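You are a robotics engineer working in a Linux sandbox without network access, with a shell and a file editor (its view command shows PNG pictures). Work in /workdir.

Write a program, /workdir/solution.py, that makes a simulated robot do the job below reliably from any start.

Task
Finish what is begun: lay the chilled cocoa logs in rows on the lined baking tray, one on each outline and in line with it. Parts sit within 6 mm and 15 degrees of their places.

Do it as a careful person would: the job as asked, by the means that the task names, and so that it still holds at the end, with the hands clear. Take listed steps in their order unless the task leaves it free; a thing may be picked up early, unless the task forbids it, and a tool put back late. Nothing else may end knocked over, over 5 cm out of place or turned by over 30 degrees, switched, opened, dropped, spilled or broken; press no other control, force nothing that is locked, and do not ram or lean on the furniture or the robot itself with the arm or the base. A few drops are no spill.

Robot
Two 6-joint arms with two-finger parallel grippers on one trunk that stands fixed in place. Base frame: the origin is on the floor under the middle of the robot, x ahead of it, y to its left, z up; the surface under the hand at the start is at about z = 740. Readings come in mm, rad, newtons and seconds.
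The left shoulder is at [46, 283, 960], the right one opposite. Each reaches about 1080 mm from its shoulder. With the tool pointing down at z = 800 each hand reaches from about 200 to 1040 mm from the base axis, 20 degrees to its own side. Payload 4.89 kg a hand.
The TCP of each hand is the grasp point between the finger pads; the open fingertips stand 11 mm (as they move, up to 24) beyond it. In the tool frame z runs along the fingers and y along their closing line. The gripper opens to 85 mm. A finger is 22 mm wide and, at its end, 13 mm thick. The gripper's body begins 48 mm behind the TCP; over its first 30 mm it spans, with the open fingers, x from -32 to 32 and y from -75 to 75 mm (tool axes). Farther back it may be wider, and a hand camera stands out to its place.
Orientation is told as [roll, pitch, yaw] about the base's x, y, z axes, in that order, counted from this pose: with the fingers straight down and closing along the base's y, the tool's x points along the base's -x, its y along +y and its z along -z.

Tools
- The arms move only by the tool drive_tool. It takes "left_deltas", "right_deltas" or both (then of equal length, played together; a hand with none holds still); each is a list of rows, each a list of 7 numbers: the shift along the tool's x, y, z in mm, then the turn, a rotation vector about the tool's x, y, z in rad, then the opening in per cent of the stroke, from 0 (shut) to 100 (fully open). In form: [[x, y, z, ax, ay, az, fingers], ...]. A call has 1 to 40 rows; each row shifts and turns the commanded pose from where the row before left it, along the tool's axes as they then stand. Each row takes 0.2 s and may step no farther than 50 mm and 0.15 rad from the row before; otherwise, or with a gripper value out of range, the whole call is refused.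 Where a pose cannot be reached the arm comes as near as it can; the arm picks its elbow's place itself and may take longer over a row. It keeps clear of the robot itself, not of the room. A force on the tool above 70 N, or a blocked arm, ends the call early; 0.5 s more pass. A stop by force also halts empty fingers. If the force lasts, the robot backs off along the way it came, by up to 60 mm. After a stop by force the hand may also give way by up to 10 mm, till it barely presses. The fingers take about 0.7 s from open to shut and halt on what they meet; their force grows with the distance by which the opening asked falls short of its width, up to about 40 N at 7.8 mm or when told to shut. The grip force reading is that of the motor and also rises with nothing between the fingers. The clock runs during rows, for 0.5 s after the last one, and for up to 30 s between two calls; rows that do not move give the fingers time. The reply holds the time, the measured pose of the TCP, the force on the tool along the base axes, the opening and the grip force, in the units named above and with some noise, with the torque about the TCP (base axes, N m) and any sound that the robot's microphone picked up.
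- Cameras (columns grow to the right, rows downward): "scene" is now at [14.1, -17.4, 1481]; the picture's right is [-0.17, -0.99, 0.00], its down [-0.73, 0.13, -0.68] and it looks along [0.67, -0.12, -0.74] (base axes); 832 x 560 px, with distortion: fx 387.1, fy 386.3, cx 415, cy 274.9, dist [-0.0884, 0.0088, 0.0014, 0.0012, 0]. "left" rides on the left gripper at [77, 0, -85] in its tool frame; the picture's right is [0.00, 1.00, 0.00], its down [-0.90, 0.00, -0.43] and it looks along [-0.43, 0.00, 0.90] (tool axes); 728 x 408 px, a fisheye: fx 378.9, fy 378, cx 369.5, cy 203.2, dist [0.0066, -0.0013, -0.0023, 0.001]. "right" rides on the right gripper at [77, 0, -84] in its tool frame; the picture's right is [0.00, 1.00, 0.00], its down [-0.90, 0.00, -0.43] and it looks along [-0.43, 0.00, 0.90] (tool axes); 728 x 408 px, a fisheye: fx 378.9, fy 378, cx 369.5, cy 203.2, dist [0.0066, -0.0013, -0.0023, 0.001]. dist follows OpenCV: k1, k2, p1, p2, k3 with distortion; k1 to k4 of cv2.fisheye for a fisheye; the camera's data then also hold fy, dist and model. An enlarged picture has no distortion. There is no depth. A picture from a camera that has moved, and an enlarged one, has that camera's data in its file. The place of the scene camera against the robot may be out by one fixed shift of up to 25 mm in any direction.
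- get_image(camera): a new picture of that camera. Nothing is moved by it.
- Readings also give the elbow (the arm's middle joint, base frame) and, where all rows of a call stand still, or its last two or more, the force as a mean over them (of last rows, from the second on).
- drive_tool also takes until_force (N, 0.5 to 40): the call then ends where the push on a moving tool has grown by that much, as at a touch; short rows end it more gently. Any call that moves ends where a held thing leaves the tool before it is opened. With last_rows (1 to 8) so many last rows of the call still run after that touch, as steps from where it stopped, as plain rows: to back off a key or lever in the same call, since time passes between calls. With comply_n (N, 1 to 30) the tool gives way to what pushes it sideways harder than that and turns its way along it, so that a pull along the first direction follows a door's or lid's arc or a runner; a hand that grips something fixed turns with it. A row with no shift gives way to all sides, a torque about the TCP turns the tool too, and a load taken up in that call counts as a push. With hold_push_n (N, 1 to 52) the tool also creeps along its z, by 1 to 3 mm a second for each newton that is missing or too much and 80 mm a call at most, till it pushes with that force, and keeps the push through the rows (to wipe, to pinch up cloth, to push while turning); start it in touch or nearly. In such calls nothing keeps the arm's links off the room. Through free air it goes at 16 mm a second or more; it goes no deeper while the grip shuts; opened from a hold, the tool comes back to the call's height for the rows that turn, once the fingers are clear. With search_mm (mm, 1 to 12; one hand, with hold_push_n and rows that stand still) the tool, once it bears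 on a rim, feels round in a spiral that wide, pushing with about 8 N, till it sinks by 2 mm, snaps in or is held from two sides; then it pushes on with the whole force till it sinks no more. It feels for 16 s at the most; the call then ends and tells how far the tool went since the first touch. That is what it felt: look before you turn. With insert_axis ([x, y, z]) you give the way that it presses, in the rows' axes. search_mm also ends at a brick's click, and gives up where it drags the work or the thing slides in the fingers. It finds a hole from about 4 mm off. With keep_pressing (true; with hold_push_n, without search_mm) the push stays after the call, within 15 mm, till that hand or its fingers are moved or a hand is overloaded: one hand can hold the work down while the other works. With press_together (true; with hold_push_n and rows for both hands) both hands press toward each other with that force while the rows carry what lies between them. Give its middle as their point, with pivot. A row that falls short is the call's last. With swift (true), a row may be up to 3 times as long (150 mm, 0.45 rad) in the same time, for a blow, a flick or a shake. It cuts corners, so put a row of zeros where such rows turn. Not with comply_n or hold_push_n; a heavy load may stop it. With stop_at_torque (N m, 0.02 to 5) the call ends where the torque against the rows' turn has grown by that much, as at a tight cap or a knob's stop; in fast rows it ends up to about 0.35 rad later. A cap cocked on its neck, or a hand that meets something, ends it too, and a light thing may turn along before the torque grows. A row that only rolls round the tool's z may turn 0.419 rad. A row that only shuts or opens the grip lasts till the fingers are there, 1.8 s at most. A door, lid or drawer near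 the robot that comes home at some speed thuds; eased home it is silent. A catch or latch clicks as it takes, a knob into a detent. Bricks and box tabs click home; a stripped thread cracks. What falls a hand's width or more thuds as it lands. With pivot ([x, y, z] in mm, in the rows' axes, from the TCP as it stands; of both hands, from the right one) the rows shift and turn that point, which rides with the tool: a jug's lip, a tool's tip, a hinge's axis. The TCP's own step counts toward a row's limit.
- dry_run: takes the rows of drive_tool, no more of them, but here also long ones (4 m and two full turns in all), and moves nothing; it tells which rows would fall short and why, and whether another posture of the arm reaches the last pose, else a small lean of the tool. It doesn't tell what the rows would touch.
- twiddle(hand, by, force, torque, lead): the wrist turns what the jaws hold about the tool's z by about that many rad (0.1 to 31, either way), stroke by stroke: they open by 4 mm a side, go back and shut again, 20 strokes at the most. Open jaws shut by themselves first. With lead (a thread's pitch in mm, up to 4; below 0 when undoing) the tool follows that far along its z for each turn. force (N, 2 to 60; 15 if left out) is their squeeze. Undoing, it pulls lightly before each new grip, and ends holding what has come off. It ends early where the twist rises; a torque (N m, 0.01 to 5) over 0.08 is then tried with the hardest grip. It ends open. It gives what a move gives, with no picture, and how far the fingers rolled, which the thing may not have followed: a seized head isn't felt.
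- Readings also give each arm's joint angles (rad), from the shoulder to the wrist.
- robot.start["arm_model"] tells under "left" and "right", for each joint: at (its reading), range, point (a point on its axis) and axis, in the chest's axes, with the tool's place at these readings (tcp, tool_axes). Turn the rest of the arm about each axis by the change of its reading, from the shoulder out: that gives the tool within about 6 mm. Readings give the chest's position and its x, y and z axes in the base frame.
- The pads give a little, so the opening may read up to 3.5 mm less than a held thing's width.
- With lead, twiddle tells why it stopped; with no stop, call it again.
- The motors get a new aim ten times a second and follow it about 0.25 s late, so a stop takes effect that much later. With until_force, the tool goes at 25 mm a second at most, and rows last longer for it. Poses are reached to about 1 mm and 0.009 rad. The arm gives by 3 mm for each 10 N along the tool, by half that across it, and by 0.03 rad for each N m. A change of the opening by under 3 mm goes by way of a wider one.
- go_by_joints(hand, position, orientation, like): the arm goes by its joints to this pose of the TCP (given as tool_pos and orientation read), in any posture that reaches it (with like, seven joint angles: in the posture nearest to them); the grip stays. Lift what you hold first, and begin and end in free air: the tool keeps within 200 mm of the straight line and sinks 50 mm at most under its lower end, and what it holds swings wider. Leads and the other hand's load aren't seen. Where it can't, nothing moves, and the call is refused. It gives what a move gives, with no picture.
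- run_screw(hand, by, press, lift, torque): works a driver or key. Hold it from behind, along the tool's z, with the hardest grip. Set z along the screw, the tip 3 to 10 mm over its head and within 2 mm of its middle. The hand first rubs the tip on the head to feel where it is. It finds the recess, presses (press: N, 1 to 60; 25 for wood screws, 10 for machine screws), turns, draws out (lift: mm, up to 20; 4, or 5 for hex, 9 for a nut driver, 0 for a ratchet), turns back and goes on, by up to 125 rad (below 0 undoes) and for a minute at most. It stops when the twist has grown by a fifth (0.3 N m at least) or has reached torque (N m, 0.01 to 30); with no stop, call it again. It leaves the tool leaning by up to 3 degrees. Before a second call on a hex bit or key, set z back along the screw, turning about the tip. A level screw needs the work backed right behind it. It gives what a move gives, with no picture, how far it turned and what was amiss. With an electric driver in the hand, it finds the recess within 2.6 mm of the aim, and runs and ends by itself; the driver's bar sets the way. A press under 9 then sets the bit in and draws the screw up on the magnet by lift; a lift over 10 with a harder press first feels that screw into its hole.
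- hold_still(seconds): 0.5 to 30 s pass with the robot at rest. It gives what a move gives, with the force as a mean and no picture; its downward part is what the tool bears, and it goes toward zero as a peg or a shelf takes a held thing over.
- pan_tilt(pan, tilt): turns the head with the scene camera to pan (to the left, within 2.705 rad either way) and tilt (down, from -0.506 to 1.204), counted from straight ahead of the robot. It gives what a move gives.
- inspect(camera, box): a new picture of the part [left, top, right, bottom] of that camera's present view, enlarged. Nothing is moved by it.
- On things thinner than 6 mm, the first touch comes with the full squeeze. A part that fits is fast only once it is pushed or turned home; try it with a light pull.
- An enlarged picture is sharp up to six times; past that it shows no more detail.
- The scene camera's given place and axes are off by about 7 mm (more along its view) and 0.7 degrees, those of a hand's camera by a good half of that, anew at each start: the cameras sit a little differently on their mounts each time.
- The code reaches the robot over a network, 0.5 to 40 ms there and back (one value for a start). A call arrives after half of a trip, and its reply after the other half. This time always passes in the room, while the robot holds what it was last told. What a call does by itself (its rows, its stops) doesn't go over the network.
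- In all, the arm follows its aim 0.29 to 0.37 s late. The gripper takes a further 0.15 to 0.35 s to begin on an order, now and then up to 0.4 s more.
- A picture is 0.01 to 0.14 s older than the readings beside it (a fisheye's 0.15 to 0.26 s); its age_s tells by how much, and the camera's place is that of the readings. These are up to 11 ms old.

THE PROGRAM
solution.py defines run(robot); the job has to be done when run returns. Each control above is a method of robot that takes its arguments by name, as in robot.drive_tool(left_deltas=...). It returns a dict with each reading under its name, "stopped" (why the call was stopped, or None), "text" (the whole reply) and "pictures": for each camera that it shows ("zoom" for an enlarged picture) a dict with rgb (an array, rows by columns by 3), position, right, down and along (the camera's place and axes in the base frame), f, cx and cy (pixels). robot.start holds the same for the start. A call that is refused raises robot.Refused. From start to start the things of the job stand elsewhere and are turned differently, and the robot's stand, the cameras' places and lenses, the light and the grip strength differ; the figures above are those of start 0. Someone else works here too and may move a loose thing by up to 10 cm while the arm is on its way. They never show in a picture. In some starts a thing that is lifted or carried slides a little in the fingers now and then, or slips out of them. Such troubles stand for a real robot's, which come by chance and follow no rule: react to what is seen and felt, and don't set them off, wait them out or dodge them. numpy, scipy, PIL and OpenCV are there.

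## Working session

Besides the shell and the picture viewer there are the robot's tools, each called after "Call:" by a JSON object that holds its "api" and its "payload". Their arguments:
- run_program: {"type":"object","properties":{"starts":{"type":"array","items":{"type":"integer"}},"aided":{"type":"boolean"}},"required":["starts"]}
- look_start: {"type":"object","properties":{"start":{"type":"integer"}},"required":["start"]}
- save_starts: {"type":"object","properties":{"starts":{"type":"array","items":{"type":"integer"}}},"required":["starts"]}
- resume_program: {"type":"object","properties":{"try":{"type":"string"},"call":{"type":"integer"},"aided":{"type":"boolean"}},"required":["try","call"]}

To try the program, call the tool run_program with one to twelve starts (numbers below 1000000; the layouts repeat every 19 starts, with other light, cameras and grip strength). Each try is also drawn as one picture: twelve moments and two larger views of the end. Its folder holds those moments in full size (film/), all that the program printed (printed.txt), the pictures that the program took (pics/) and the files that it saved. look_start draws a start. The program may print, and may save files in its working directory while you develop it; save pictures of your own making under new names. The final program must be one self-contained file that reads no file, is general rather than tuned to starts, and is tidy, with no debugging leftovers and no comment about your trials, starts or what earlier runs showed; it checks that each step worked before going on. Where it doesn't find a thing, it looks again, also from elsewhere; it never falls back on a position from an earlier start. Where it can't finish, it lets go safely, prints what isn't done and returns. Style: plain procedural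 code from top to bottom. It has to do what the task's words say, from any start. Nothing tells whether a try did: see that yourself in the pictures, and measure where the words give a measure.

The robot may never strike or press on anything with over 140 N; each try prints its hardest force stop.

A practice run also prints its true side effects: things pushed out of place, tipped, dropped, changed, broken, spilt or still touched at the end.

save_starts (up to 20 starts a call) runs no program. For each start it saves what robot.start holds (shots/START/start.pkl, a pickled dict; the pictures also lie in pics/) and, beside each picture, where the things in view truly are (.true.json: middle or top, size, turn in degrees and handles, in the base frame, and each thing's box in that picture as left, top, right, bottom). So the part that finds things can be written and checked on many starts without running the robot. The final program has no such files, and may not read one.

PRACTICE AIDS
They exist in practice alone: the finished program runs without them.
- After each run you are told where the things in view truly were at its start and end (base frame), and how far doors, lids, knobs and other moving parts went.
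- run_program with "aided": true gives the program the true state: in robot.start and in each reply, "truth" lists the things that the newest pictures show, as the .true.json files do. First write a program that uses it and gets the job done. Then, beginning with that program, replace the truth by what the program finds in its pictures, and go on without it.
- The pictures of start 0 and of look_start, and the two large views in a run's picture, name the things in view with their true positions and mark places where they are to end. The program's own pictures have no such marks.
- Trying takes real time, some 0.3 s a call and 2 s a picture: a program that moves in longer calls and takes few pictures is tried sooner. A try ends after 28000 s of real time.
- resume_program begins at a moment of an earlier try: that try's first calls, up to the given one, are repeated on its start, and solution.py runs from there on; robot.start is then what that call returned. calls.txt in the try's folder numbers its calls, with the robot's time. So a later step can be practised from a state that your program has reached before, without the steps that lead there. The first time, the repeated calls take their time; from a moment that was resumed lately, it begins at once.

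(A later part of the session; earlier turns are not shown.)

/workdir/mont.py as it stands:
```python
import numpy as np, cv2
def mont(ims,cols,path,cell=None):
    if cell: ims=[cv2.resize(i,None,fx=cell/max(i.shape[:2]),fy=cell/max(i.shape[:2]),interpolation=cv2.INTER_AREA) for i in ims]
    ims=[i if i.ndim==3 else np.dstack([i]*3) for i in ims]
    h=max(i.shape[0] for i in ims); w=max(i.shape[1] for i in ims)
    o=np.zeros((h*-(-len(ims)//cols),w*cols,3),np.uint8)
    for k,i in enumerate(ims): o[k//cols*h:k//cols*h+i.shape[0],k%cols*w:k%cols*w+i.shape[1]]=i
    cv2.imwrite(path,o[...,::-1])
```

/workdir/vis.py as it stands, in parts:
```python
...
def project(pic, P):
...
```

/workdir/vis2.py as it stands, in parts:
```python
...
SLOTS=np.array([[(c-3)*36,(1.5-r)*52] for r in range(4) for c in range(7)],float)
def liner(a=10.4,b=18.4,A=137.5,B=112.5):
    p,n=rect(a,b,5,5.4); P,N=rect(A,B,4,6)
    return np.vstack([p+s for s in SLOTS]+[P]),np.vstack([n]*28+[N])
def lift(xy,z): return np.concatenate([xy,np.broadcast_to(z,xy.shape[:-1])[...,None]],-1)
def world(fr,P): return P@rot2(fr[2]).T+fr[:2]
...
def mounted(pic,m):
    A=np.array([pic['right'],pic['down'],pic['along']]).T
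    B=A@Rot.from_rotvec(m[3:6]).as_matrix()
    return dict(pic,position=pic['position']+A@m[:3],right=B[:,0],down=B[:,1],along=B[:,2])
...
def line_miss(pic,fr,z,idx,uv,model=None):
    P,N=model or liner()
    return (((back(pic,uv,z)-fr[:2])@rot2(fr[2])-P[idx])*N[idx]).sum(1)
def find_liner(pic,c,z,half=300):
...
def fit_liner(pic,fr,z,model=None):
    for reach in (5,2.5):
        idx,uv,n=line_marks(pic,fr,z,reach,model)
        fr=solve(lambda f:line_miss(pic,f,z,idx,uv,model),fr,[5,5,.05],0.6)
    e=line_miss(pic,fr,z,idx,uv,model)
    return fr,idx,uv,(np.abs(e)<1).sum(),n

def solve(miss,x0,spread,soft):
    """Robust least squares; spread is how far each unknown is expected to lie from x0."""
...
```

Call:
{"api": "run_program", "payload": {"starts": [0,5,6,7,8,10,12,13,14,16,17,18]}}

```text
start 0: the program ran to its end; ended at 22 s after 13 calls; force stops 0; side effects: none; picture: runs/005_start0/film.png
truly, at the start (base frame, mm): chilled cocoa log middle [529.0, 52.0, 751.0], turned -45.0 degrees; chilled cocoa log middle [554.0, 27.0, 751.0], turned -45.0 degrees; chilled cocoa log middle [580.0, 1.0, 751.0], turned -45.0 degrees; chilled cocoa log middle [605.0, -24.0, 751.0], turned -45.0 degrees; chilled cocoa log middle [631.0, -50.0, 751.0], turned -45.0 degrees; chilled cocoa log middle [656.0, -75.0, 751.0], turned -45.0 degrees; chilled cocoa log middle [682.0, -100.0, 751.0], turned -45.0 degrees; chilled cocoa log middle [492.0, 16.0, 751.0], turned -45.0 degrees; chilled cocoa log middle [518.0, -10.0, 751.0], turned -45.0 degrees; chilled cocoa log middle [543.0, -35.0, 751.0], turned -45.0 degrees; chilled cocoa log middle [569.0, -61.0, 751.0], turned -45.0 degrees; chilled cocoa log middle [594.0, -86.0, 751.0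], turned -45.0 degrees; chilled cocoa log middle [619.0, -112.0, 751.0], turned -45.0 degrees; chilled cocoa log middle [645.0, -137.0, 751.0], turned -45.0 degrees; chilled cocoa log middle [455.0, -21.0, 751.0], turned -45.0 degrees; chilled cocoa log middle [481.0, -47.0, 751.0], turned -45.0 degrees
truly, at the end (base frame, mm): chilled cocoa log middle [529.0, 52.0, 751.0], turned -45.0 degrees; chilled cocoa log middle [554.0, 27.0, 751.0], turned -45.0 degrees; chilled cocoa log middle [580.0, 1.0, 751.0], turned -45.0 degrees; chilled cocoa log middle [605.0, -24.0, 751.0], turned -45.0 degrees; chilled cocoa log middle [631.0, -50.0, 751.0], turned -45.0 degrees; chilled cocoa log middle [656.0, -75.0, 751.0], turned -45.0 degrees; chilled cocoa log middle [682.0, -100.0, 751.0], turned -45.0 degrees; chilled cocoa log middle [492.0, 16.0, 751.0], turned -45.0 degrees; chilled cocoa log middle [518.0, -10.0, 751.0], turned -45.0 degrees; chilled cocoa log middle [543.0, -35.0, 751.0], turned -45.0 degrees; chilled cocoa log middle [569.0, -61.0, 751.0], turned -45.0 degrees; chilled cocoa log middle [594.0, -86.0, 751.0], turned -45.0 degrees; chilled cocoa log middle [619.0, -112.0, 751.0], turned -45.0 degrees; chilled cocoa log middle [645.0, -137.0, 751.0], turned -45.0 degrees; chilled cocoa log middle [455.0, -21.0, 751.0], turned -45.0 degrees; chilled cocoa log middle [481.0, -47.0, 751.0], turned -45.0 degrees

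start 5: the program ran to its end; ended at 22 s after 13 calls; force stops 0; side effects: none; picture: runs/005_start5/film.png
truly, at the start (base frame, mm): chilled cocoa log middle [564.0, 88.0, 751.0], turned -45.0 degrees; chilled cocoa log middle [590.0, 62.0, 751.0], turned -45.0 degrees; chilled cocoa log middle [615.0, 37.0, 751.0], turned -45.0 degrees; chilled cocoa log middle [641.0, 11.0, 751.0], turned -45.0 degrees; chilled cocoa log middle [666.0, -14.0, 751.0], turned -45.0 degrees; chilled cocoa log middle [692.0, -40.0, 751.0], turned -45.0 degrees; chilled cocoa log middle [717.0, -65.0, 751.0], turned -45.0 degrees; chilled cocoa log middle [528.0, 51.0, 751.0], turned -45.0 degrees; chilled cocoa log middle [553.0, 25.0, 751.0], turned -45.0 degrees; chilled cocoa log middle [578.0, 0.0, 751.0], turned -45.0 degrees; chilled cocoa log middle [604.0, -25.0, 751.0], turned -45.0 degrees; chilled cocoa log middle [629.0, -51.0, 751.0], turned -45.0 degrees; chilled cocoa log middle [655.0, -76.0, 751.0], turned -45.0 degrees; chilled cocoa log middle [680.0, -102.0, 751.0], turned -45.0 degrees; chilled cocoa log middle [491.0, 14.0, 751.0], turned -45.0 degrees; chilled cocoa log middle [516.0, -11.0, 751.0], turned -45.0 degrees
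truly, at the end (base frame, mm): chilled cocoa log middle [564.0, 88.0, 751.0], turned -45.0 degrees; chilled cocoa log middle [590.0, 62.0, 751.0], turned -45.0 degrees; chilled cocoa log middle [615.0, 37.0, 751.0], turned -45.0 degrees; chilled cocoa log middle [641.0, 11.0, 751.0], turned -45.0 degrees; chilled cocoa log middle [666.0, -14.0, 751.0], turned -45.0 degrees; chilled cocoa log middle [692.0, -40.0, 751.0], turned -45.0 degrees; chilled cocoa log middle [717.0, -65.0, 751.0], turned -45.0 degrees; chilled cocoa log middle [528.0, 51.0, 751.0], turned -45.0 degrees; chilled cocoa log middle [553.0, 25.0, 751.0], turned -45.0 degrees; chilled cocoa log middle [578.0, 0.0, 751.0], turned -45.0 degrees; chilled cocoa log middle [604.0, -25.0, 751.0], turned -45.0 degrees; chilled cocoa log middle [629.0, -51.0, 751.0], turned -45.0 degrees; chilled cocoa log middle [655.0, -76.0, 751.0], turned -45.0 degrees; chilled cocoa log middle [680.0, -102.0, 751.0], turned -45.0 degrees; chilled cocoa log middle [491.0, 14.0, 751.0], turned -45.0 degrees; chilled cocoa log middle [516.0, -11.0, 751.0], turned -45.0 degrees

start 6: the program ran to its end; ended at 21 s after 13 calls; force stops 0; side effects: none; picture: runs/005_start6/film.png
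truly, at the start (base frame, mm): chilled cocoa log middle [529.0, 123.0, 751.0], turned -45.0 degrees; chilled cocoa log middle [554.0, 98.0, 751.0], turned -45.0 degrees; chilled cocoa log middle [580.0, 72.0, 751.0], turned -45.0 degrees; chilled cocoa log middle [605.0, 47.0, 751.0], turned -45.0 degrees; chilled cocoa log middle [631.0, 21.0, 751.0], turned -45.0 degrees; chilled cocoa log middle [656.0, -4.0, 751.0], turned -45.0 degrees; chilled cocoa log middle [682.0, -30.0, 751.0], turned -45.0 degrees; chilled cocoa log middle [492.0, 86.0, 751.0], turned -45.0 degrees; chilled cocoa log middle [518.0, 61.0, 751.0], turned -45.0 degrees; chilled cocoa log middle [543.0, 35.0, 751.0], turned -45.0 degrees; chilled cocoa log middle [569.0, 10.0, 751.0], turned -45.0 degrees; chilled cocoa log middle [594.0, -16.0, 751.0], turned -45.0 degrees; chilled cocoa log middle [619.0, -41.0, 751.0], turned -45.0 degrees; chilled cocoa log middle [645.0, -66.0, 751.0], turned -45.0 degrees; chilled cocoa log middle [455.0, 49.0, 751.0], turned -45.0 degrees; chilled cocoa log middle [481.0, 24.0, 751.0], turned -45.0 degrees
truly, at the end (base frame, mm): chilled cocoa log middle [529.0, 123.0, 751.0], turned -45.0 degrees; chilled cocoa log middle [554.0, 98.0, 751.0], turned -45.0 degrees; chilled cocoa log middle [580.0, 72.0, 751.0], turned -45.0 degrees; chilled cocoa log middle [605.0, 47.0, 751.0], turned -45.0 degrees; chilled cocoa log middle [631.0, 21.0, 751.0], turned -45.0 degrees; chilled cocoa log middle [656.0, -4.0, 751.0], turned -45.0 degrees; chilled cocoa log middle [682.0, -30.0, 751.0], turned -45.0 degrees; chilled cocoa log middle [492.0, 86.0, 751.0], turned -45.0 degrees; chilled cocoa log middle [518.0, 61.0, 751.0], turned -45.0 degrees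; chilled cocoa log middle [543.0, 35.0, 751.0], turned -45.0 degrees; chilled cocoa log middle [569.0, 10.0, 751.0], turned -45.0 degrees; chilled cocoa log middle [594.0, -16.0, 751.0], turned -45.0 degrees; chilled cocoa log middle [619.0, -41.0, 751.0], turned -45.0 degrees; chilled cocoa log middle [645.0, -66.0, 751.0], turned -45.0 degrees; chilled cocoa log middle [455.0, 49.0, 751.0], turned -45.0 degrees; chilled cocoa log middle [481.0, 24.0, 751.0], turned -45.0 degrees

start 7: the program ran to its end; ended at 21 s after 13 calls; force stops 0; side effects: none; picture: runs/005_start7/film.png
truly, at the start (base frame, mm): chilled cocoa log middle [529.0, 194.0, 751.0], turned -45.0 degrees; chilled cocoa log middle [554.0, 168.0, 751.0], turned -45.0 degrees; chilled cocoa log middle [580.0, 143.0, 751.0], turned -45.0 degrees; chilled cocoa log middle [605.0, 117.0, 751.0], turned -45.0 degrees; chilled cocoa log middle [631.0, 92.0, 751.0], turned -45.0 degrees; chilled cocoa log middle [656.0, 66.0, 751.0], turned -45.0 degrees; chilled cocoa log middle [682.0, 41.0, 751.0], turned -45.0 degrees; chilled cocoa log middle [492.0, 157.0, 751.0], turned -45.0 degrees; chilled cocoa log middle [518.0, 132.0, 751.0], turned -45.0 degrees; chilled cocoa log middle [543.0, 106.0, 751.0], turned -45.0 degrees; chilled cocoa log middle [569.0, 81.0, 751.0], turned -45.0 degrees; chilled cocoa log middle [594.0, 55.0, 751.0], turned -45.0 degrees; chilled cocoa log middle [619.0, 30.0, 751.0], turned -45.0 degrees; chilled cocoa log middle [645.0, 4.0, 751.0], turned -45.0 degrees; chilled cocoa log middle [455.0, 120.0, 751.0], turned -45.0 degrees; chilled cocoa log middle [481.0, 95.0, 751.0], turned -45.0 degrees
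truly, at the end (base frame, mm): chilled cocoa log middle [529.0, 194.0, 751.0], turned -45.0 degrees; chilled cocoa log middle [554.0, 168.0, 751.0], turned -45.0 degrees; chilled cocoa log middle [580.0, 143.0, 751.0], turned -45.0 degrees; chilled cocoa log middle [605.0, 117.0, 751.0], turned -45.0 degrees; chilled cocoa log middle [631.0, 92.0, 751.0], turned -45.0 degrees; chilled cocoa log middle [656.0, 66.0, 751.0], turned -45.0 degrees; chilled cocoa log middle [682.0, 41.0, 751.0], turned -45.0 degrees; chilled cocoa log middle [492.0, 157.0, 751.0], turned -45.0 degrees; chilled cocoa log middle [518.0, 132.0, 751.0], turned -45.0 degrees; chilled cocoa log middle [543.0, 106.0, 751.0], turned -45.0 degrees; chilled cocoa log middle [569.0, 81.0, 751.0], turned -45.0 degrees; chilled cocoa log middle [594.0, 55.0, 751.0], turned -45.0 degrees; chilled cocoa log middle [619.0, 30.0, 751.0], turned -45.0 degrees; chilled cocoa log middle [645.0, 4.0, 751.0], turned -45.0 degrees; chilled cocoa log middle [455.0, 120.0, 751.0], turned -45.0 degrees; chilled cocoa log middle [481.0, 95.0, 751.0], turned -45.0 degrees

start 8: the program ran to its end; ended at 22 s after 13 calls; force stops 0; side effects: none; picture: runs/005_start8/film.png
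truly, at the start (base frame, mm): chilled cocoa log middle [458.0, 194.0, 751.0], turned -45.0 degrees; chilled cocoa log middle [484.0, 168.0, 751.0], turned -45.0 degrees; chilled cocoa log middle [509.0, 143.0, 751.0], turned -45.0 degrees; chilled cocoa log middle [535.0, 117.0, 751.0], turned -45.0 degrees; chilled cocoa log middle [560.0, 92.0, 751.0], turned -45.0 degrees; chilled cocoa log middle [585.0, 66.0, 751.0], turned -45.0 degrees; chilled cocoa log middle [611.0, 41.0, 751.0], turned -45.0 degrees; chilled cocoa log middle [421.0, 157.0, 751.0], turned -45.0 degrees; chilled cocoa log middle [447.0, 132.0, 751.0], turned -45.0 degrees; chilled cocoa log middle [472.0, 106.0, 751.0], turned -45.0 degrees; chilled cocoa log middle [498.0, 81.0, 751.0], turned -45.0 degrees; chilled cocoa log middle [523.0, 55.0, 751.0], turned -45.0 degrees; chilled cocoa log middle [549.0, 30.0, 751.0], turned -45.0 degrees; chilled cocoa log middle [574.0, 4.0, 751.0], turned -45.0 degrees; chilled cocoa log middle [385.0, 120.0, 751.0], turned -45.0 degrees; chilled cocoa log middle [410.0, 95.0, 751.0], turned -45.0 degrees
truly, at the end (base frame, mm): chilled cocoa log middle [458.0, 194.0, 751.0], turned -45.0 degrees; chilled cocoa log middle [484.0, 168.0, 751.0], turned -45.0 degrees; chilled cocoa log middle [509.0, 143.0, 751.0], turned -45.0 degrees; chilled cocoa log middle [535.0, 117.0, 751.0], turned -45.0 degrees; chilled cocoa log middle [560.0, 92.0, 751.0], turned -45.0 degrees; chilled cocoa log middle [585.0, 66.0, 751.0], turned -45.0 degrees; chilled cocoa log middle [611.0, 41.0, 751.0], turned -45.0 degrees; chilled cocoa log middle [421.0, 157.0, 751.0], turned -45.0 degrees; chilled cocoa log middle [447.0, 132.0, 751.0], turned -45.0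 degrees; chilled cocoa log middle [472.0, 106.0, 751.0], turned -45.0 degrees; chilled cocoa log middle [498.0, 81.0, 751.0], turned -45.0 degrees; chilled cocoa log middle [523.0, 55.0, 751.0], turned -45.0 degrees; chilled cocoa log middle [549.0, 30.0, 751.0], turned -45.0 degrees; chilled cocoa log middle [574.0, 4.0, 751.0], turned -45.0 degrees; chilled cocoa log middle [385.0, 120.0, 751.0], turned -45.0 degrees; chilled cocoa log middle [410.0, 95.0, 751.0], turned -45.0 degrees

start 10: the program ran to its end; ended at 21 s after 13 calls; force stops 0; side effects: none; picture: runs/005_start10/film.png
truly, at the start (base frame, mm): chilled cocoa log middle [461.0, 163.0, 751.0], turned -90.0 degrees; chilled cocoa log middle [461.0, 127.0, 751.0], turned -90.0 degrees; chilled cocoa log middle [461.0, 91.0, 751.0], turned -90.0 degrees; chilled cocoa log middle [461.0, 55.0, 751.0], turned -90.0 degrees; chilled cocoa log middle [461.0, 19.0, 751.0], turned -90.0 degrees; chilled cocoa log middle [461.0, -17.0, 751.0], turned -90.0 degrees; chilled cocoa log middle [461.0, -53.0, 751.0], turned -90.0 degrees; chilled cocoa log middle [409.0, 163.0, 751.0], turned -90.0 degrees; chilled cocoa log middle [409.0, 127.0, 751.0], turned -90.0 degrees; chilled cocoa log middle [409.0, 91.0, 751.0], turned -90.0 degrees; chilled cocoa log middle [409.0, 55.0, 751.0], turned -90.0 degrees; chilled cocoa log middle [409.0, 19.0, 751.0], turned -90.0 degrees; chilled cocoa log middle [409.0, -17.0, 751.0], turned -90.0 degrees; chilled cocoa log middle [409.0, -53.0, 751.0], turned -90.0 degrees; chilled cocoa log middle [357.0, 163.0, 751.0], turned -90.0 degrees; chilled cocoa log middle [357.0, 127.0, 751.0], turned -90.0 degrees
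truly, at the end (base frame, mm): chilled cocoa log middle [461.0, 163.0, 751.0], turned -90.0 degrees; chilled cocoa log middle [461.0, 127.0, 751.0], turned -90.0 degrees; chilled cocoa log middle [461.0, 91.0, 751.0], turned -90.0 degrees; chilled cocoa log middle [461.0, 55.0, 751.0], turned -90.0 degrees; chilled cocoa log middle [461.0, 19.0, 751.0], turned -90.0 degrees; chilled cocoa log middle [461.0, -17.0, 751.0], turned -90.0 degrees; chilled cocoa log middle [461.0, -53.0, 751.0], turned -90.0 degrees; chilled cocoa log middle [409.0, 163.0, 751.0], turned -90.0 degrees; chilled cocoa log middle [409.0, 127.0, 751.0], turned -90.0 degrees; chilled cocoa log middle [409.0, 91.0, 751.0], turned -90.0 degrees; chilled cocoa log middle [409.0, 55.0, 751.0], turned -90.0 degrees; chilled cocoa log middle [409.0, 19.0, 751.0], turned -90.0 degrees; chilled cocoa log middle [409.0, -17.0, 751.0], turned -90.0 degrees; chilled cocoa log middle [409.0, -53.0, 751.0], turned -90.0 degrees; chilled cocoa log middle [357.0, 163.0, 751.0], turned -90.0 degrees; chilled cocoa log middle [357.0, 127.0, 751.0], turned -90.0 degrees

start 12: the program ran to its end; ended at 21 s after 13 calls; force stops 0; side effects: none; picture: runs/005_start12/film.png
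truly, at the start (base frame, mm): chilled cocoa log middle [494.0, 229.0, 751.0], turned -45.0 degrees; chilled cocoa log middle [519.0, 204.0, 751.0], turned -45.0 degrees; chilled cocoa log middle [544.0, 178.0, 751.0], turned -45.0 degrees; chilled cocoa log middle [570.0, 153.0, 751.0], turned -45.0 degrees; chilled cocoa log middle [595.0, 127.0, 751.0], turned -45.0 degrees; chilled cocoa log middle [621.0, 102.0, 751.0], turned -45.0 degrees; chilled cocoa log middle [646.0, 76.0, 751.0], turned -45.0 degrees; chilled cocoa log middle [457.0, 192.0, 751.0], turned -45.0 degrees; chilled cocoa log middle [482.0, 167.0, 751.0], turned -45.0 degrees; chilled cocoa log middle [508.0, 141.0, 751.0], turned -45.0 degrees; chilled cocoa log middle [533.0, 116.0, 751.0], turned -45.0 degrees; chilled cocoa log middle [559.0, 91.0, 751.0], turned -45.0 degrees; chilled cocoa log middle [584.0, 65.0, 751.0], turned -45.0 degrees; chilled cocoa log middle [610.0, 40.0, 751.0], turned -45.0 degrees; chilled cocoa log middle [420.0, 156.0, 751.0], turned -45.0 degrees; chilled cocoa log middle [445.0, 130.0, 751.0], turned -45.0 degrees
truly, at the end (base frame, mm): chilled cocoa log middle [494.0, 229.0, 751.0], turned -45.0 degrees; chilled cocoa log middle [519.0, 204.0, 751.0], turned -45.0 degrees; chilled cocoa log middle [544.0, 178.0, 751.0], turned -45.0 degrees; chilled cocoa log middle [570.0, 153.0, 751.0], turned -45.0 degrees; chilled cocoa log middle [595.0, 127.0, 751.0], turned -45.0 degrees; chilled cocoa log middle [621.0, 102.0, 751.0], turned -45.0 degrees; chilled cocoa log middle [646.0, 76.0, 751.0], turned -45.0 degrees; chilled cocoa log middle [457.0, 192.0, 751.0], turned -45.0 degrees; chilled cocoa log middle [482.0, 167.0, 751.0], turned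 -45.0 degrees; chilled cocoa log middle [508.0, 141.0, 751.0], turned -45.0 degrees; chilled cocoa log middle [533.0, 116.0, 751.0], turned -45.0 degrees; chilled cocoa log middle [559.0, 91.0, 751.0], turned -45.0 degrees; chilled cocoa log middle [584.0, 65.0, 751.0], turned -45.0 degrees; chilled cocoa log middle [610.0, 40.0, 751.0], turned -45.0 degrees; chilled cocoa log middle [420.0, 156.0, 751.0], turned -45.0 degrees; chilled cocoa log middle [445.0, 130.0, 751.0], turned -45.0 degrees

start 13: the program ran to its end; ended at 21 s after 13 calls; force stops 0; side effects: none; picture: runs/005_start13/film.png
truly, at the start (base frame, mm): chilled cocoa log middle [529.0, 52.0, 751.0], turned -45.0 degrees; chilled cocoa log middle [554.0, 27.0, 751.0], turned -45.0 degrees; chilled cocoa log middle [580.0, 1.0, 751.0], turned -45.0 degrees; chilled cocoa log middle [605.0, -24.0, 751.0], turned -45.0 degrees; chilled cocoa log middle [631.0, -50.0, 751.0], turned -45.0 degrees; chilled cocoa log middle [656.0, -75.0, 751.0], turned -45.0 degrees; chilled cocoa log middle [682.0, -100.0, 751.0], turned -45.0 degrees; chilled cocoa log middle [492.0, 16.0, 751.0], turned -45.0 degrees; chilled cocoa log middle [518.0, -10.0, 751.0], turned -45.0 degrees; chilled cocoa log middle [543.0, -35.0, 751.0], turned -45.0 degrees; chilled cocoa log middle [569.0, -61.0, 751.0], turned -45.0 degrees; chilled cocoa log middle [594.0, -86.0, 751.0], turned -45.0 degrees; chilled cocoa log middle [619.0, -112.0, 751.0], turned -45.0 degrees; chilled cocoa log middle [645.0, -137.0, 751.0], turned -45.0 degrees; chilled cocoa log middle [455.0, -21.0, 751.0], turned -45.0 degrees; chilled cocoa log middle [481.0, -47.0, 751.0], turned -45.0 degrees
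truly, at the end (base frame, mm): chilled cocoa log middle [529.0, 52.0, 751.0], turned -45.0 degrees; chilled cocoa log middle [554.0, 27.0, 751.0], turned -45.0 degrees; chilled cocoa log middle [580.0, 1.0, 751.0], turned -45.0 degrees; chilled cocoa log middle [605.0, -24.0, 751.0], turned -45.0 degrees; chilled cocoa log middle [631.0, -50.0, 751.0], turned -45.0 degrees; chilled cocoa log middle [656.0, -75.0, 751.0], turned -45.0 degrees; chilled cocoa log middle [682.0, -100.0, 751.0], turned -45.0 degrees; chilled cocoa log middle [492.0, 16.0, 751.0], turned -45.0 degrees; chilled cocoa log middle [518.0, -10.0, 751.0], turned -45.0 degrees; chilled cocoa log middle [543.0, -35.0, 751.0], turned -45.0 degrees; chilled cocoa log middle [569.0, -61.0, 751.0], turned -45.0 degrees; chilled cocoa log middle [594.0, -86.0, 751.0], turned -45.0 degrees; chilled cocoa log middle [619.0, -112.0, 751.0], turned -45.0 degrees; chilled cocoa log middle [645.0, -137.0, 751.0], turned -45.0 degrees; chilled cocoa log middle [455.0, -21.0, 751.0], turned -45.0 degrees; chilled cocoa log middle [481.0, -47.0, 751.0], turned -45.0 degrees

start 14: the program ran to its end; ended at 21 s after 13 calls; force stops 0; side effects: none; picture: runs/005_start14/film.png
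truly, at the start (base frame, mm): chilled cocoa log middle [458.0, 194.0, 751.0], turned -45.0 degrees; chilled cocoa log middle [484.0, 168.0, 751.0], turned -45.0 degrees; chilled cocoa log middle [509.0, 143.0, 751.0], turned -45.0 degrees; chilled cocoa log middle [535.0, 117.0, 751.0], turned -45.0 degrees; chilled cocoa log middle [560.0, 92.0, 751.0], turned -45.0 degrees; chilled cocoa log middle [585.0, 66.0, 751.0], turned -45.0 degrees; chilled cocoa log middle [611.0, 41.0, 751.0], turned -45.0 degrees; chilled cocoa log middle [421.0, 157.0, 751.0], turned -45.0 degrees; chilled cocoa log middle [447.0, 132.0, 751.0], turned -45.0 degrees; chilled cocoa log middle [472.0, 106.0, 751.0], turned -45.0 degrees; chilled cocoa log middle [498.0, 81.0, 751.0], turned -45.0 degrees; chilled cocoa log middle [523.0, 55.0, 751.0], turned -45.0 degrees; chilled cocoa log middle [549.0, 30.0, 751.0], turned -45.0 degrees; chilled cocoa log middle [574.0, 4.0, 751.0], turned -45.0 degrees; chilled cocoa log middle [385.0, 120.0, 751.0], turned -45.0 degrees; chilled cocoa log middle [410.0, 95.0, 751.0], turned -45.0 degrees
truly, at the end (base frame, mm): chilled cocoa log middle [458.0, 194.0, 751.0], turned -45.0 degrees; chilled cocoa log middle [484.0, 168.0, 751.0], turned -45.0 degrees; chilled cocoa log middle [509.0, 143.0, 751.0], turned -45.0 degrees; chilled cocoa log middle [535.0, 117.0, 751.0], turned -45.0 degrees; chilled cocoa log middle [560.0, 92.0, 751.0], turned -45.0 degrees; chilled cocoa log middle [585.0, 66.0, 751.0], turned -45.0 degrees; chilled cocoa log middle [611.0, 41.0, 751.0], turned -45.0 degrees; chilled cocoa log middle [421.0, 157.0, 751.0], turned -45.0 degrees; chilled cocoa log middle [447.0, 132.0, 751.0], turned -45.0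 degrees; chilled cocoa log middle [472.0, 106.0, 751.0], turned -45.0 degrees; chilled cocoa log middle [498.0, 81.0, 751.0], turned -45.0 degrees; chilled cocoa log middle [523.0, 55.0, 751.0], turned -45.0 degrees; chilled cocoa log middle [549.0, 30.0, 751.0], turned -45.0 degrees; chilled cocoa log middle [574.0, 4.0, 751.0], turned -45.0 degrees; chilled cocoa log middle [385.0, 120.0, 751.0], turned -45.0 degrees; chilled cocoa log middle [410.0, 95.0, 751.0], turned -45.0 degrees

start 16: the program ran to its end; ended at 22 s after 13 calls; force stops 0; side effects: none; picture: runs/005_start16/film.png
truly, at the start (base frame, mm): chilled cocoa log middle [494.0, 158.0, 751.0], turned -45.0 degrees; chilled cocoa log middle [519.0, 133.0, 751.0], turned -45.0 degrees; chilled cocoa log middle [544.0, 107.0, 751.0], turned -45.0 degrees; chilled cocoa log middle [570.0, 82.0, 751.0], turned -45.0 degrees; chilled cocoa log middle [595.0, 57.0, 751.0], turned -45.0 degrees; chilled cocoa log middle [621.0, 31.0, 751.0], turned -45.0 degrees; chilled cocoa log middle [646.0, 6.0, 751.0], turned -45.0 degrees; chilled cocoa log middle [457.0, 122.0, 751.0], turned -45.0 degrees; chilled cocoa log middle [482.0, 96.0, 751.0], turned -45.0 degrees; chilled cocoa log middle [508.0, 71.0, 751.0], turned -45.0 degrees; chilled cocoa log middle [533.0, 45.0, 751.0], turned -45.0 degrees; chilled cocoa log middle [559.0, 20.0, 751.0], turned -45.0 degrees; chilled cocoa log middle [584.0, -6.0, 751.0], turned -45.0 degrees; chilled cocoa log middle [610.0, -31.0, 751.0], turned -45.0 degrees; chilled cocoa log middle [420.0, 85.0, 751.0], turned -45.0 degrees; chilled cocoa log middle [445.0, 59.0, 751.0], turned -45.0 degrees
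truly, at the end (base frame, mm): chilled cocoa log middle [494.0, 158.0, 751.0], turned -45.0 degrees; chilled cocoa log middle [519.0, 133.0, 751.0], turned -45.0 degrees; chilled cocoa log middle [544.0, 107.0, 751.0], turned -45.0 degrees; chilled cocoa log middle [570.0, 82.0, 751.0], turned -45.0 degrees; chilled cocoa log middle [595.0, 57.0, 751.0], turned -45.0 degrees; chilled cocoa log middle [621.0, 31.0, 751.0], turned -45.0 degrees; chilled cocoa log middle [646.0, 6.0, 751.0], turned -45.0 degrees; chilled cocoa log middle [457.0, 122.0, 751.0], turned -45.0 degrees; chilled cocoa log middle [482.0, 96.0, 751.0], turned -45.0 degrees; chilled cocoa log middle [508.0, 71.0, 751.0], turned -45.0 degrees; chilled cocoa log middle [533.0, 45.0, 751.0], turned -45.0 degrees; chilled cocoa log middle [559.0, 20.0, 751.0], turned -45.0 degrees; chilled cocoa log middle [584.0, -6.0, 751.0], turned -45.0 degrees; chilled cocoa log middle [610.0, -31.0, 751.0], turned -45.0 degrees; chilled cocoa log middle [420.0, 85.0, 751.0], turned -45.0 degrees; chilled cocoa log middle [445.0, 59.0, 751.0], turned -45.0 degrees

start 17: the program ran to its end; ended at 21 s after 13 calls; force stops 0; side effects: none; picture: runs/005_start17/film.png
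truly, at the start (base frame, mm): chilled cocoa log middle [458.0, 194.0, 751.0], turned -45.0 degrees; chilled cocoa log middle [484.0, 168.0, 751.0], turned -45.0 degrees; chilled cocoa log middle [509.0, 143.0, 751.0], turned -45.0 degrees; chilled cocoa log middle [535.0, 117.0, 751.0], turned -45.0 degrees; chilled cocoa log middle [560.0, 92.0, 751.0], turned -45.0 degrees; chilled cocoa log middle [585.0, 66.0, 751.0], turned -45.0 degrees; chilled cocoa log middle [611.0, 41.0, 751.0], turned -45.0 degrees; chilled cocoa log middle [421.0, 157.0, 751.0], turned -45.0 degrees; chilled cocoa log middle [447.0, 132.0, 751.0], turned -45.0 degrees; chilled cocoa log middle [472.0, 106.0, 751.0], turned -45.0 degrees; chilled cocoa log middle [498.0, 81.0, 751.0], turned -45.0 degrees; chilled cocoa log middle [523.0, 55.0, 751.0], turned -45.0 degrees; chilled cocoa log middle [549.0, 30.0, 751.0], turned -45.0 degrees; chilled cocoa log middle [574.0, 4.0, 751.0], turned -45.0 degrees; chilled cocoa log middle [385.0, 120.0, 751.0], turned -45.0 degrees; chilled cocoa log middle [410.0, 95.0, 751.0], turned -45.0 degrees
truly, at the end (base frame, mm): chilled cocoa log middle [458.0, 194.0, 751.0], turned -45.0 degrees; chilled cocoa log middle [484.0, 168.0, 751.0], turned -45.0 degrees; chilled cocoa log middle [509.0, 143.0, 751.0], turned -45.0 degrees; chilled cocoa log middle [535.0, 117.0, 751.0], turned -45.0 degrees; chilled cocoa log middle [560.0, 92.0, 751.0], turned -45.0 degrees; chilled cocoa log middle [585.0, 66.0, 751.0], turned -45.0 degrees; chilled cocoa log middle [611.0, 41.0, 751.0], turned -45.0 degrees; chilled cocoa log middle [421.0, 157.0, 751.0], turned -45.0 degrees; chilled cocoa log middle [447.0, 132.0, 751.0], turned -45.0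 degrees; chilled cocoa log middle [472.0, 106.0, 751.0], turned -45.0 degrees; chilled cocoa log middle [498.0, 81.0, 751.0], turned -45.0 degrees; chilled cocoa log middle [523.0, 55.0, 751.0], turned -45.0 degrees; chilled cocoa log middle [549.0, 30.0, 751.0], turned -45.0 degrees; chilled cocoa log middle [574.0, 4.0, 751.0], turned -45.0 degrees; chilled cocoa log middle [385.0, 120.0, 751.0], turned -45.0 degrees; chilled cocoa log middle [410.0, 95.0, 751.0], turned -45.0 degrees

start 18: the program ran to its end; ended at 22 s after 13 calls; force stops 0; side effects: none; picture: runs/005_start18/film.png
truly, at the start (base frame, mm): chilled cocoa log middle [494.0, 158.0, 751.0], turned -45.0 degrees; chilled cocoa log middle [519.0, 133.0, 751.0], turned -45.0 degrees; chilled cocoa log middle [544.0, 107.0, 751.0], turned -45.0 degrees; chilled cocoa log middle [570.0, 82.0, 751.0], turned -45.0 degrees; chilled cocoa log middle [595.0, 57.0, 751.0], turned -45.0 degrees; chilled cocoa log middle [621.0, 31.0, 751.0], turned -45.0 degrees; chilled cocoa log middle [646.0, 6.0, 751.0], turned -45.0 degrees; chilled cocoa log middle [457.0, 122.0, 751.0], turned -45.0 degrees; chilled cocoa log middle [482.0, 96.0, 751.0], turned -45.0 degrees; chilled cocoa log middle [508.0, 71.0, 751.0], turned -45.0 degrees; chilled cocoa log middle [533.0, 45.0, 751.0], turned -45.0 degrees; chilled cocoa log middle [559.0, 20.0, 751.0], turned -45.0 degrees; chilled cocoa log middle [584.0, -6.0, 751.0], turned -45.0 degrees; chilled cocoa log middle [610.0, -31.0, 751.0], turned -45.0 degrees; chilled cocoa log middle [420.0, 85.0, 751.0], turned -45.0 degrees; chilled cocoa log middle [445.0, 59.0, 751.0], turned -45.0 degrees
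truly, at the end (base frame, mm): chilled cocoa log middle [494.0, 158.0, 751.0], turned -45.0 degrees; chilled cocoa log middle [519.0, 133.0, 751.0], turned -45.0 degrees; chilled cocoa log middle [544.0, 107.0, 751.0], turned -45.0 degrees; chilled cocoa log middle [570.0, 82.0, 751.0], turned -45.0 degrees; chilled cocoa log middle [595.0, 57.0, 751.0], turned -45.0 degrees; chilled cocoa log middle [621.0, 31.0, 751.0], turned -45.0 degrees; chilled cocoa log middle [646.0, 6.0, 751.0], turned -45.0 degrees; chilled cocoa log middle [457.0, 122.0, 751.0], turned -45.0 degrees; chilled cocoa log middle [482.0, 96.0, 751.0], turned -45.0 degrees; chilled cocoa log middle [508.0, 71.0, 751.0], turned -45.0 degrees; chilled cocoa log middle [533.0, 45.0, 751.0], turned -45.0 degrees; chilled cocoa log middle [559.0, 20.0, 751.0], turned -45.0 degrees; chilled cocoa log middle [584.0, -6.0, 751.0], turned -45.0 degrees; chilled cocoa log middle [610.0, -31.0, 751.0], turned -45.0 degrees; chilled cocoa log middle [420.0, 85.0, 751.0], turned -45.0 degrees; chilled cocoa log middle [445.0, 59.0, 751.0], turned -45.0 degrees
```

```bash
cd /workdir
sed -i 's/def liner(a=10.4,b=18.4,A=137.5,B=112.5)/def liner(a=10.2,b=18.2,A=137.5,B=112.6)/' vis2.py
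cat > t2.py <<'EOF'
from vis2 import *
import pickle,time,json
np.set_printoptions(precision=2,suppress=True,linewidth=170)
out={}
for st in (0,5,6,7,8,10,12,13,14,16,17,18):
    d=pickle.load(open(f'runs/005_start{st}/survey.pkl','rb'))
    T=np.array([t['centre'] for t in json.load(open(f'shots/{st}/pics/000_scene.true.json'))['things']])
    C=T[:14].mean(0)[:2]+(T[7:14].mean(0)-T[:7].mean(0))[:2]
    obs=[];info=[]
    for k in ('C','A','B'):
        sc,fr=find_liner(d[k],C+[30,20],744,250)
        if np.sin(fr[2])>0: fr[2]-=np.pi
        fr2,idx,uv,g,n=fit_liner(d[k],fr,744)
        info.append(round(g/n,2)); obs.append((d[k],idx,uv))
    M=liner()
    res=lambda x:np.concatenate([line_miss(mounted(p,x[:6]),x[6:9],x[9],idx,uv,M) for p,idx,uv in obs])
    x=solve(res,np.r_[np.zeros(6),fr2,744],[4,4,4,.007,.007,.007,10,10,.1,10],0.3)
    print(st,np.array(info),x[:3],np.degrees(x[3:6]),x[6:8]-C,np.degrees(x[8]).round(2),x[9].round(2),np.median(np.abs(res(x))).round(3))
    out[st]=({k:mounted(p,x[:6]) for k,p in d.items()},x[6:9],x[9])
pickle.dump(out,open('cal.pkl','wb'))
EOF
python3 t2.py
python3 -c "
import pickle
from mont import *
from vis2 import *
D=pickle.load(open('cal.pkl','rb'))
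ims=[]
for st,(d,fr,z) in D.items():
    u,v=np.meshgrid(np.arange(100,440,0.75),np.arange(190,-190,-0.75))
    uv=project(d['G'],lift(world(fr,np.stack([u,v],-1)),748)).astype(np.float32)
    im=cv2.remap(d['G']['rgb'],uv[...,0],uv[...,1],cv2.INTER_CUBIC)
    cv2.putText(im,str(st),(10,30),0,1,(255,255,0),2); ims.append(im)
mont(ims,4,'pics/t.png')
"
```

```text
0 [0.65 0.59 0.52] [1.97 0.84 1.27] [ 0.36 -0.01  0.12] [-0.23  1.03] -45.29 744.68 0.08
5 [0.35 0.34 0.27] [-2.78 -1.01 -6.53] [ 0.07  0.22 -0.04] [ 0.64 -0.02] -44.96 743.56 0.099
6 [0.38 0.36 0.26] [ 1.56  2.84 -8.4 ] [ 0.24 -0.07 -0.09] [-0.45 -0.22] -44.99 745.08 0.088
7 [0.73 0.79 0.57] [ 0.64  0.33 -1.61] [-0.08 -0.02  0.14] [0.01 0.4 ] -44.99 745.09 0.092
8 [0.36 0.37 0.27] [11.23  1.2  29.81] [-0.23 -1.46  3.67] [16.19 -9.98] -48.96 711.86 0.159
10 [0.89 0.83 0.69] [ 1.5  -4.11  0.33] [ 0.1   0.37 -0.58] [ 0.46 -0.02] -89.88 743.83 0.08
12 [0.79 0.77 0.72] [ 0.22 -0.93 -0.19] [ 0.08 -0.04 -0.14] [-0.89  0.17] -44.81 743.91 0.067
13 [0.82 0.82 0.78] [ 2.59 -1.91 -0.22] [-0.28  0.15 -0.14] [-0.06 -1.38] -44.93 744.78 0.09
14 [0.58 0.52 0.38] [-1.06  1.82 -3.6 ] [-0.12  0.33 -0.32] [-0.33 -0.09] -44.8 745.11 0.082
16 [0.42 0.37 0.26] [ 5.43  1.1  76.35] [-0.2  -1.11  2.78] [ 26.02 -23.49] -48.01 670.19 0.252
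17 [0.85 0.77 0.82] [-2.7   1.88 -2.43] [-0.03 -0.49  0.21] [-0.37 -0.42] -45.01 745.34 0.081
18 [0.75 0.86 0.81] [2.31 1.95 2.84] [-0.33  0.09  0.23] [-0.6   0.16] -45.05 743.83 0.08
```

View /workdir/pics/t.png

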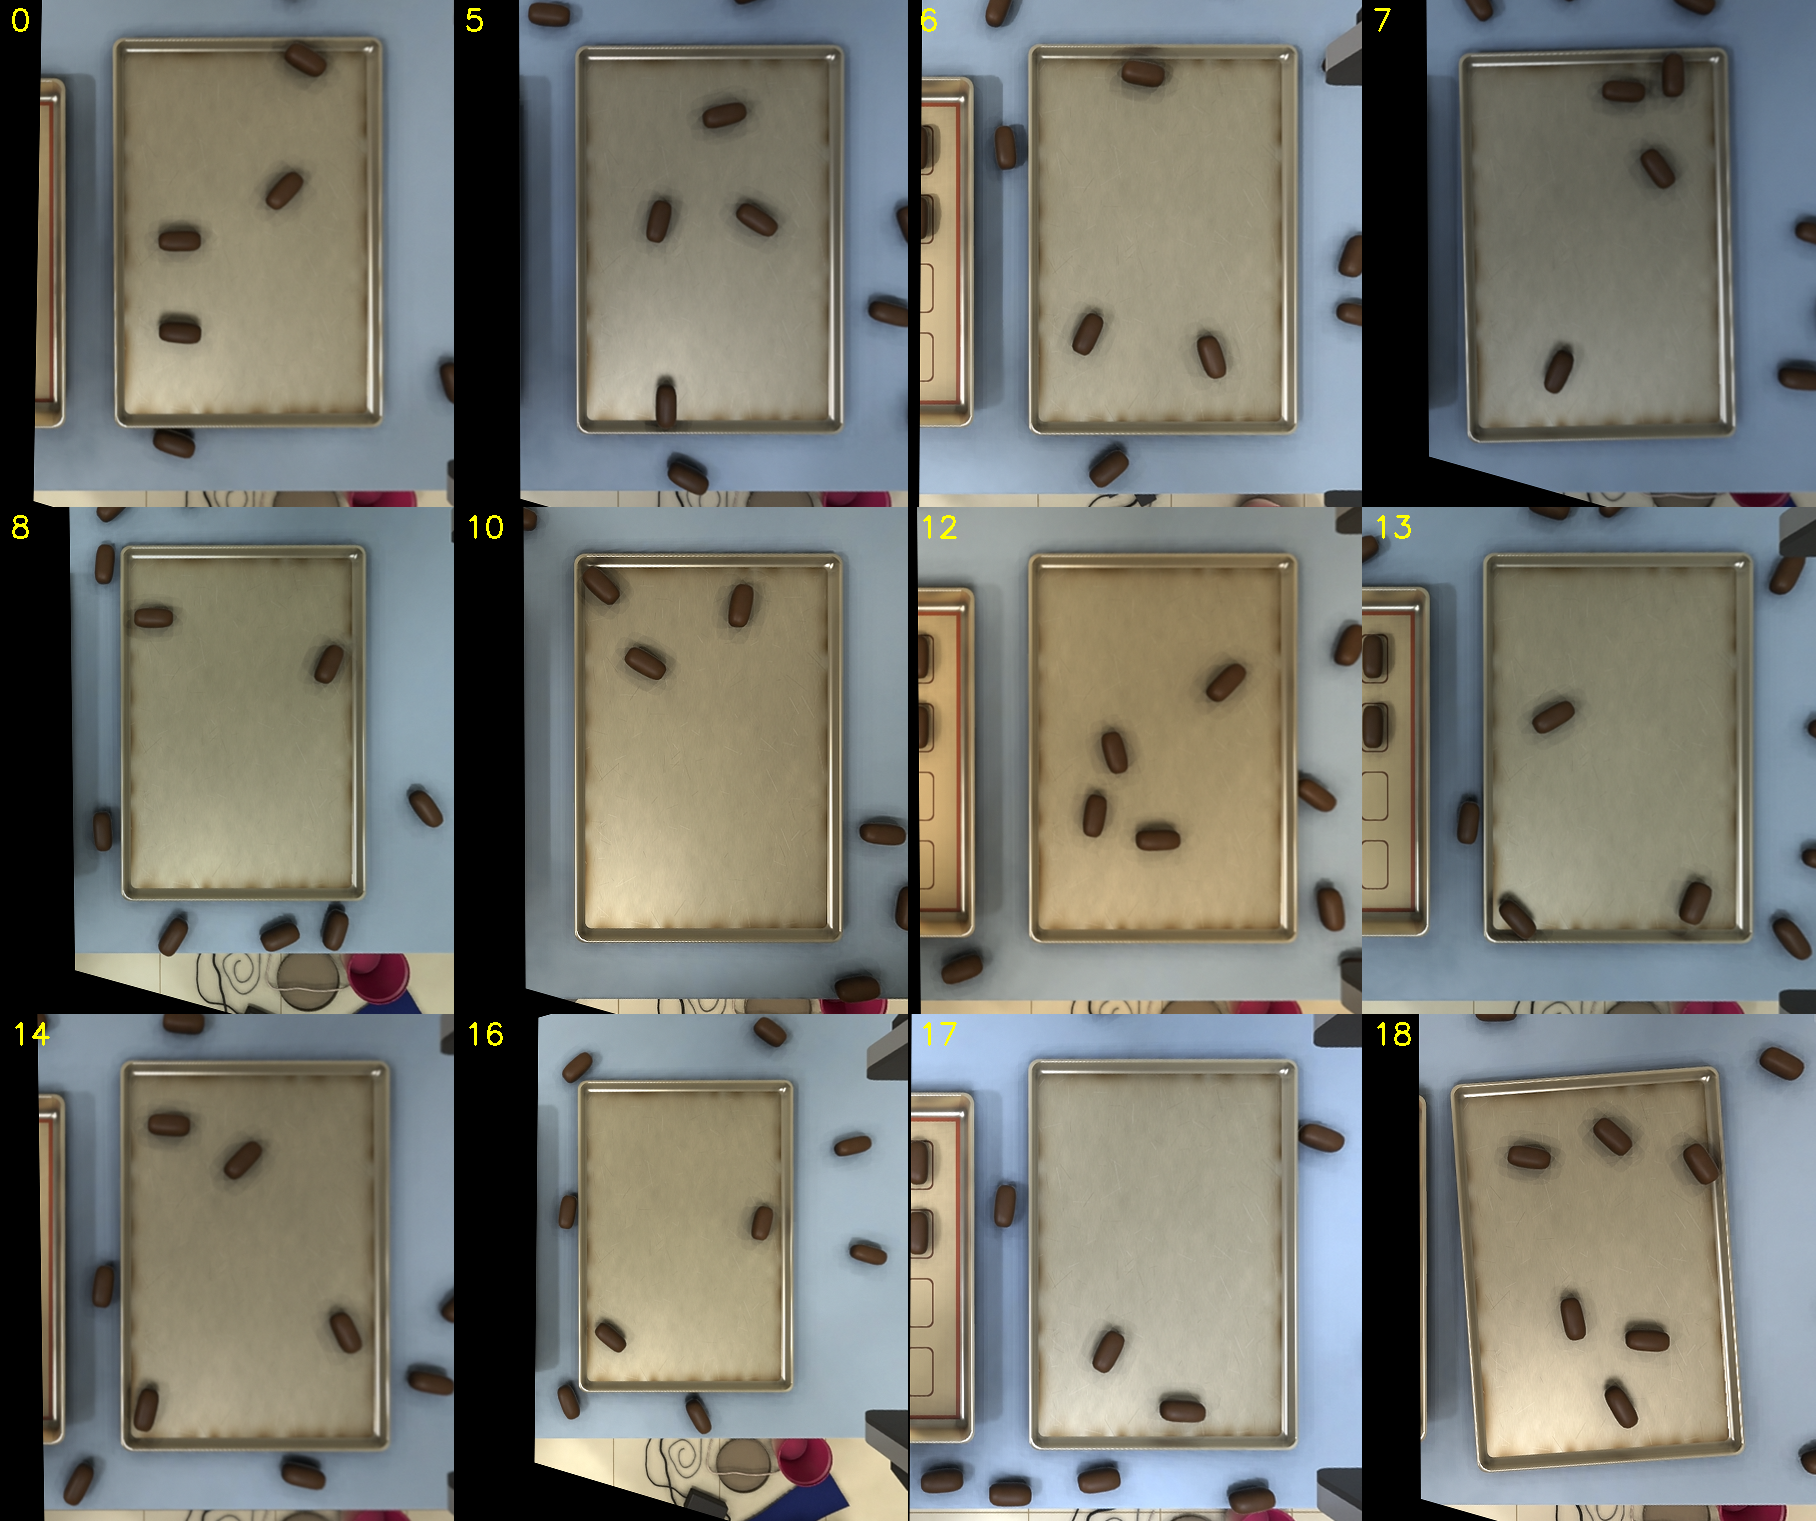

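```bash
cd /workdir
python3 -c "
import pickle,json
from mont import *
from vis2 import *
ims=[]
for st in (8,16):
    d=pickle.load(open(f'runs/005_start{st}/survey.pkl','rb'))
    T=np.array([t['centre'] for t in json.load(open(f'shots/{st}/pics/000_scene.true.json'))['things']])
    C=T[:14].mean(0)[:2]+(T[7:14].mean(0)-T[:7].mean(0))[:2]
    for k in 'CAB':
        sc,fr=find_liner(d[k],C+[30,20],744,250)
        fr2,idx,uv,g,n=fit_liner(d[k],fr,744)
        print(st,k,sc,fr2[:2]-C,fr2[2])
        im=d[k]['rgb'].copy()
        for p in uv: cv2.circle(im,tuple(np.round(p).astype(int)),1,(0,255,0),-1)
        ims.append(im[20:500,124:604])
mont(ims,3,'pics/t.png')
"
```

```text
8 C 0.036518734554911766 [ 5.24798338 -3.22258464] 2.3550410210219495
8 A 0.03462578529535338 [-1.41821608 -2.91762293] 2.3671946546616405
8 B 0.028841977895692338 [ 30.91289746 -21.4023386 ] 2.36502024453947
16 C 0.049438055171522985 [-0.09713773 -1.37225887] 2.354764331502317
16 A 0.03923778755720272 [-1.29663622  0.96612277] 2.37012095636761
16 B 0.030295477357021598 [ 53.60648839 -49.87442488] 2.3636824090446753
```

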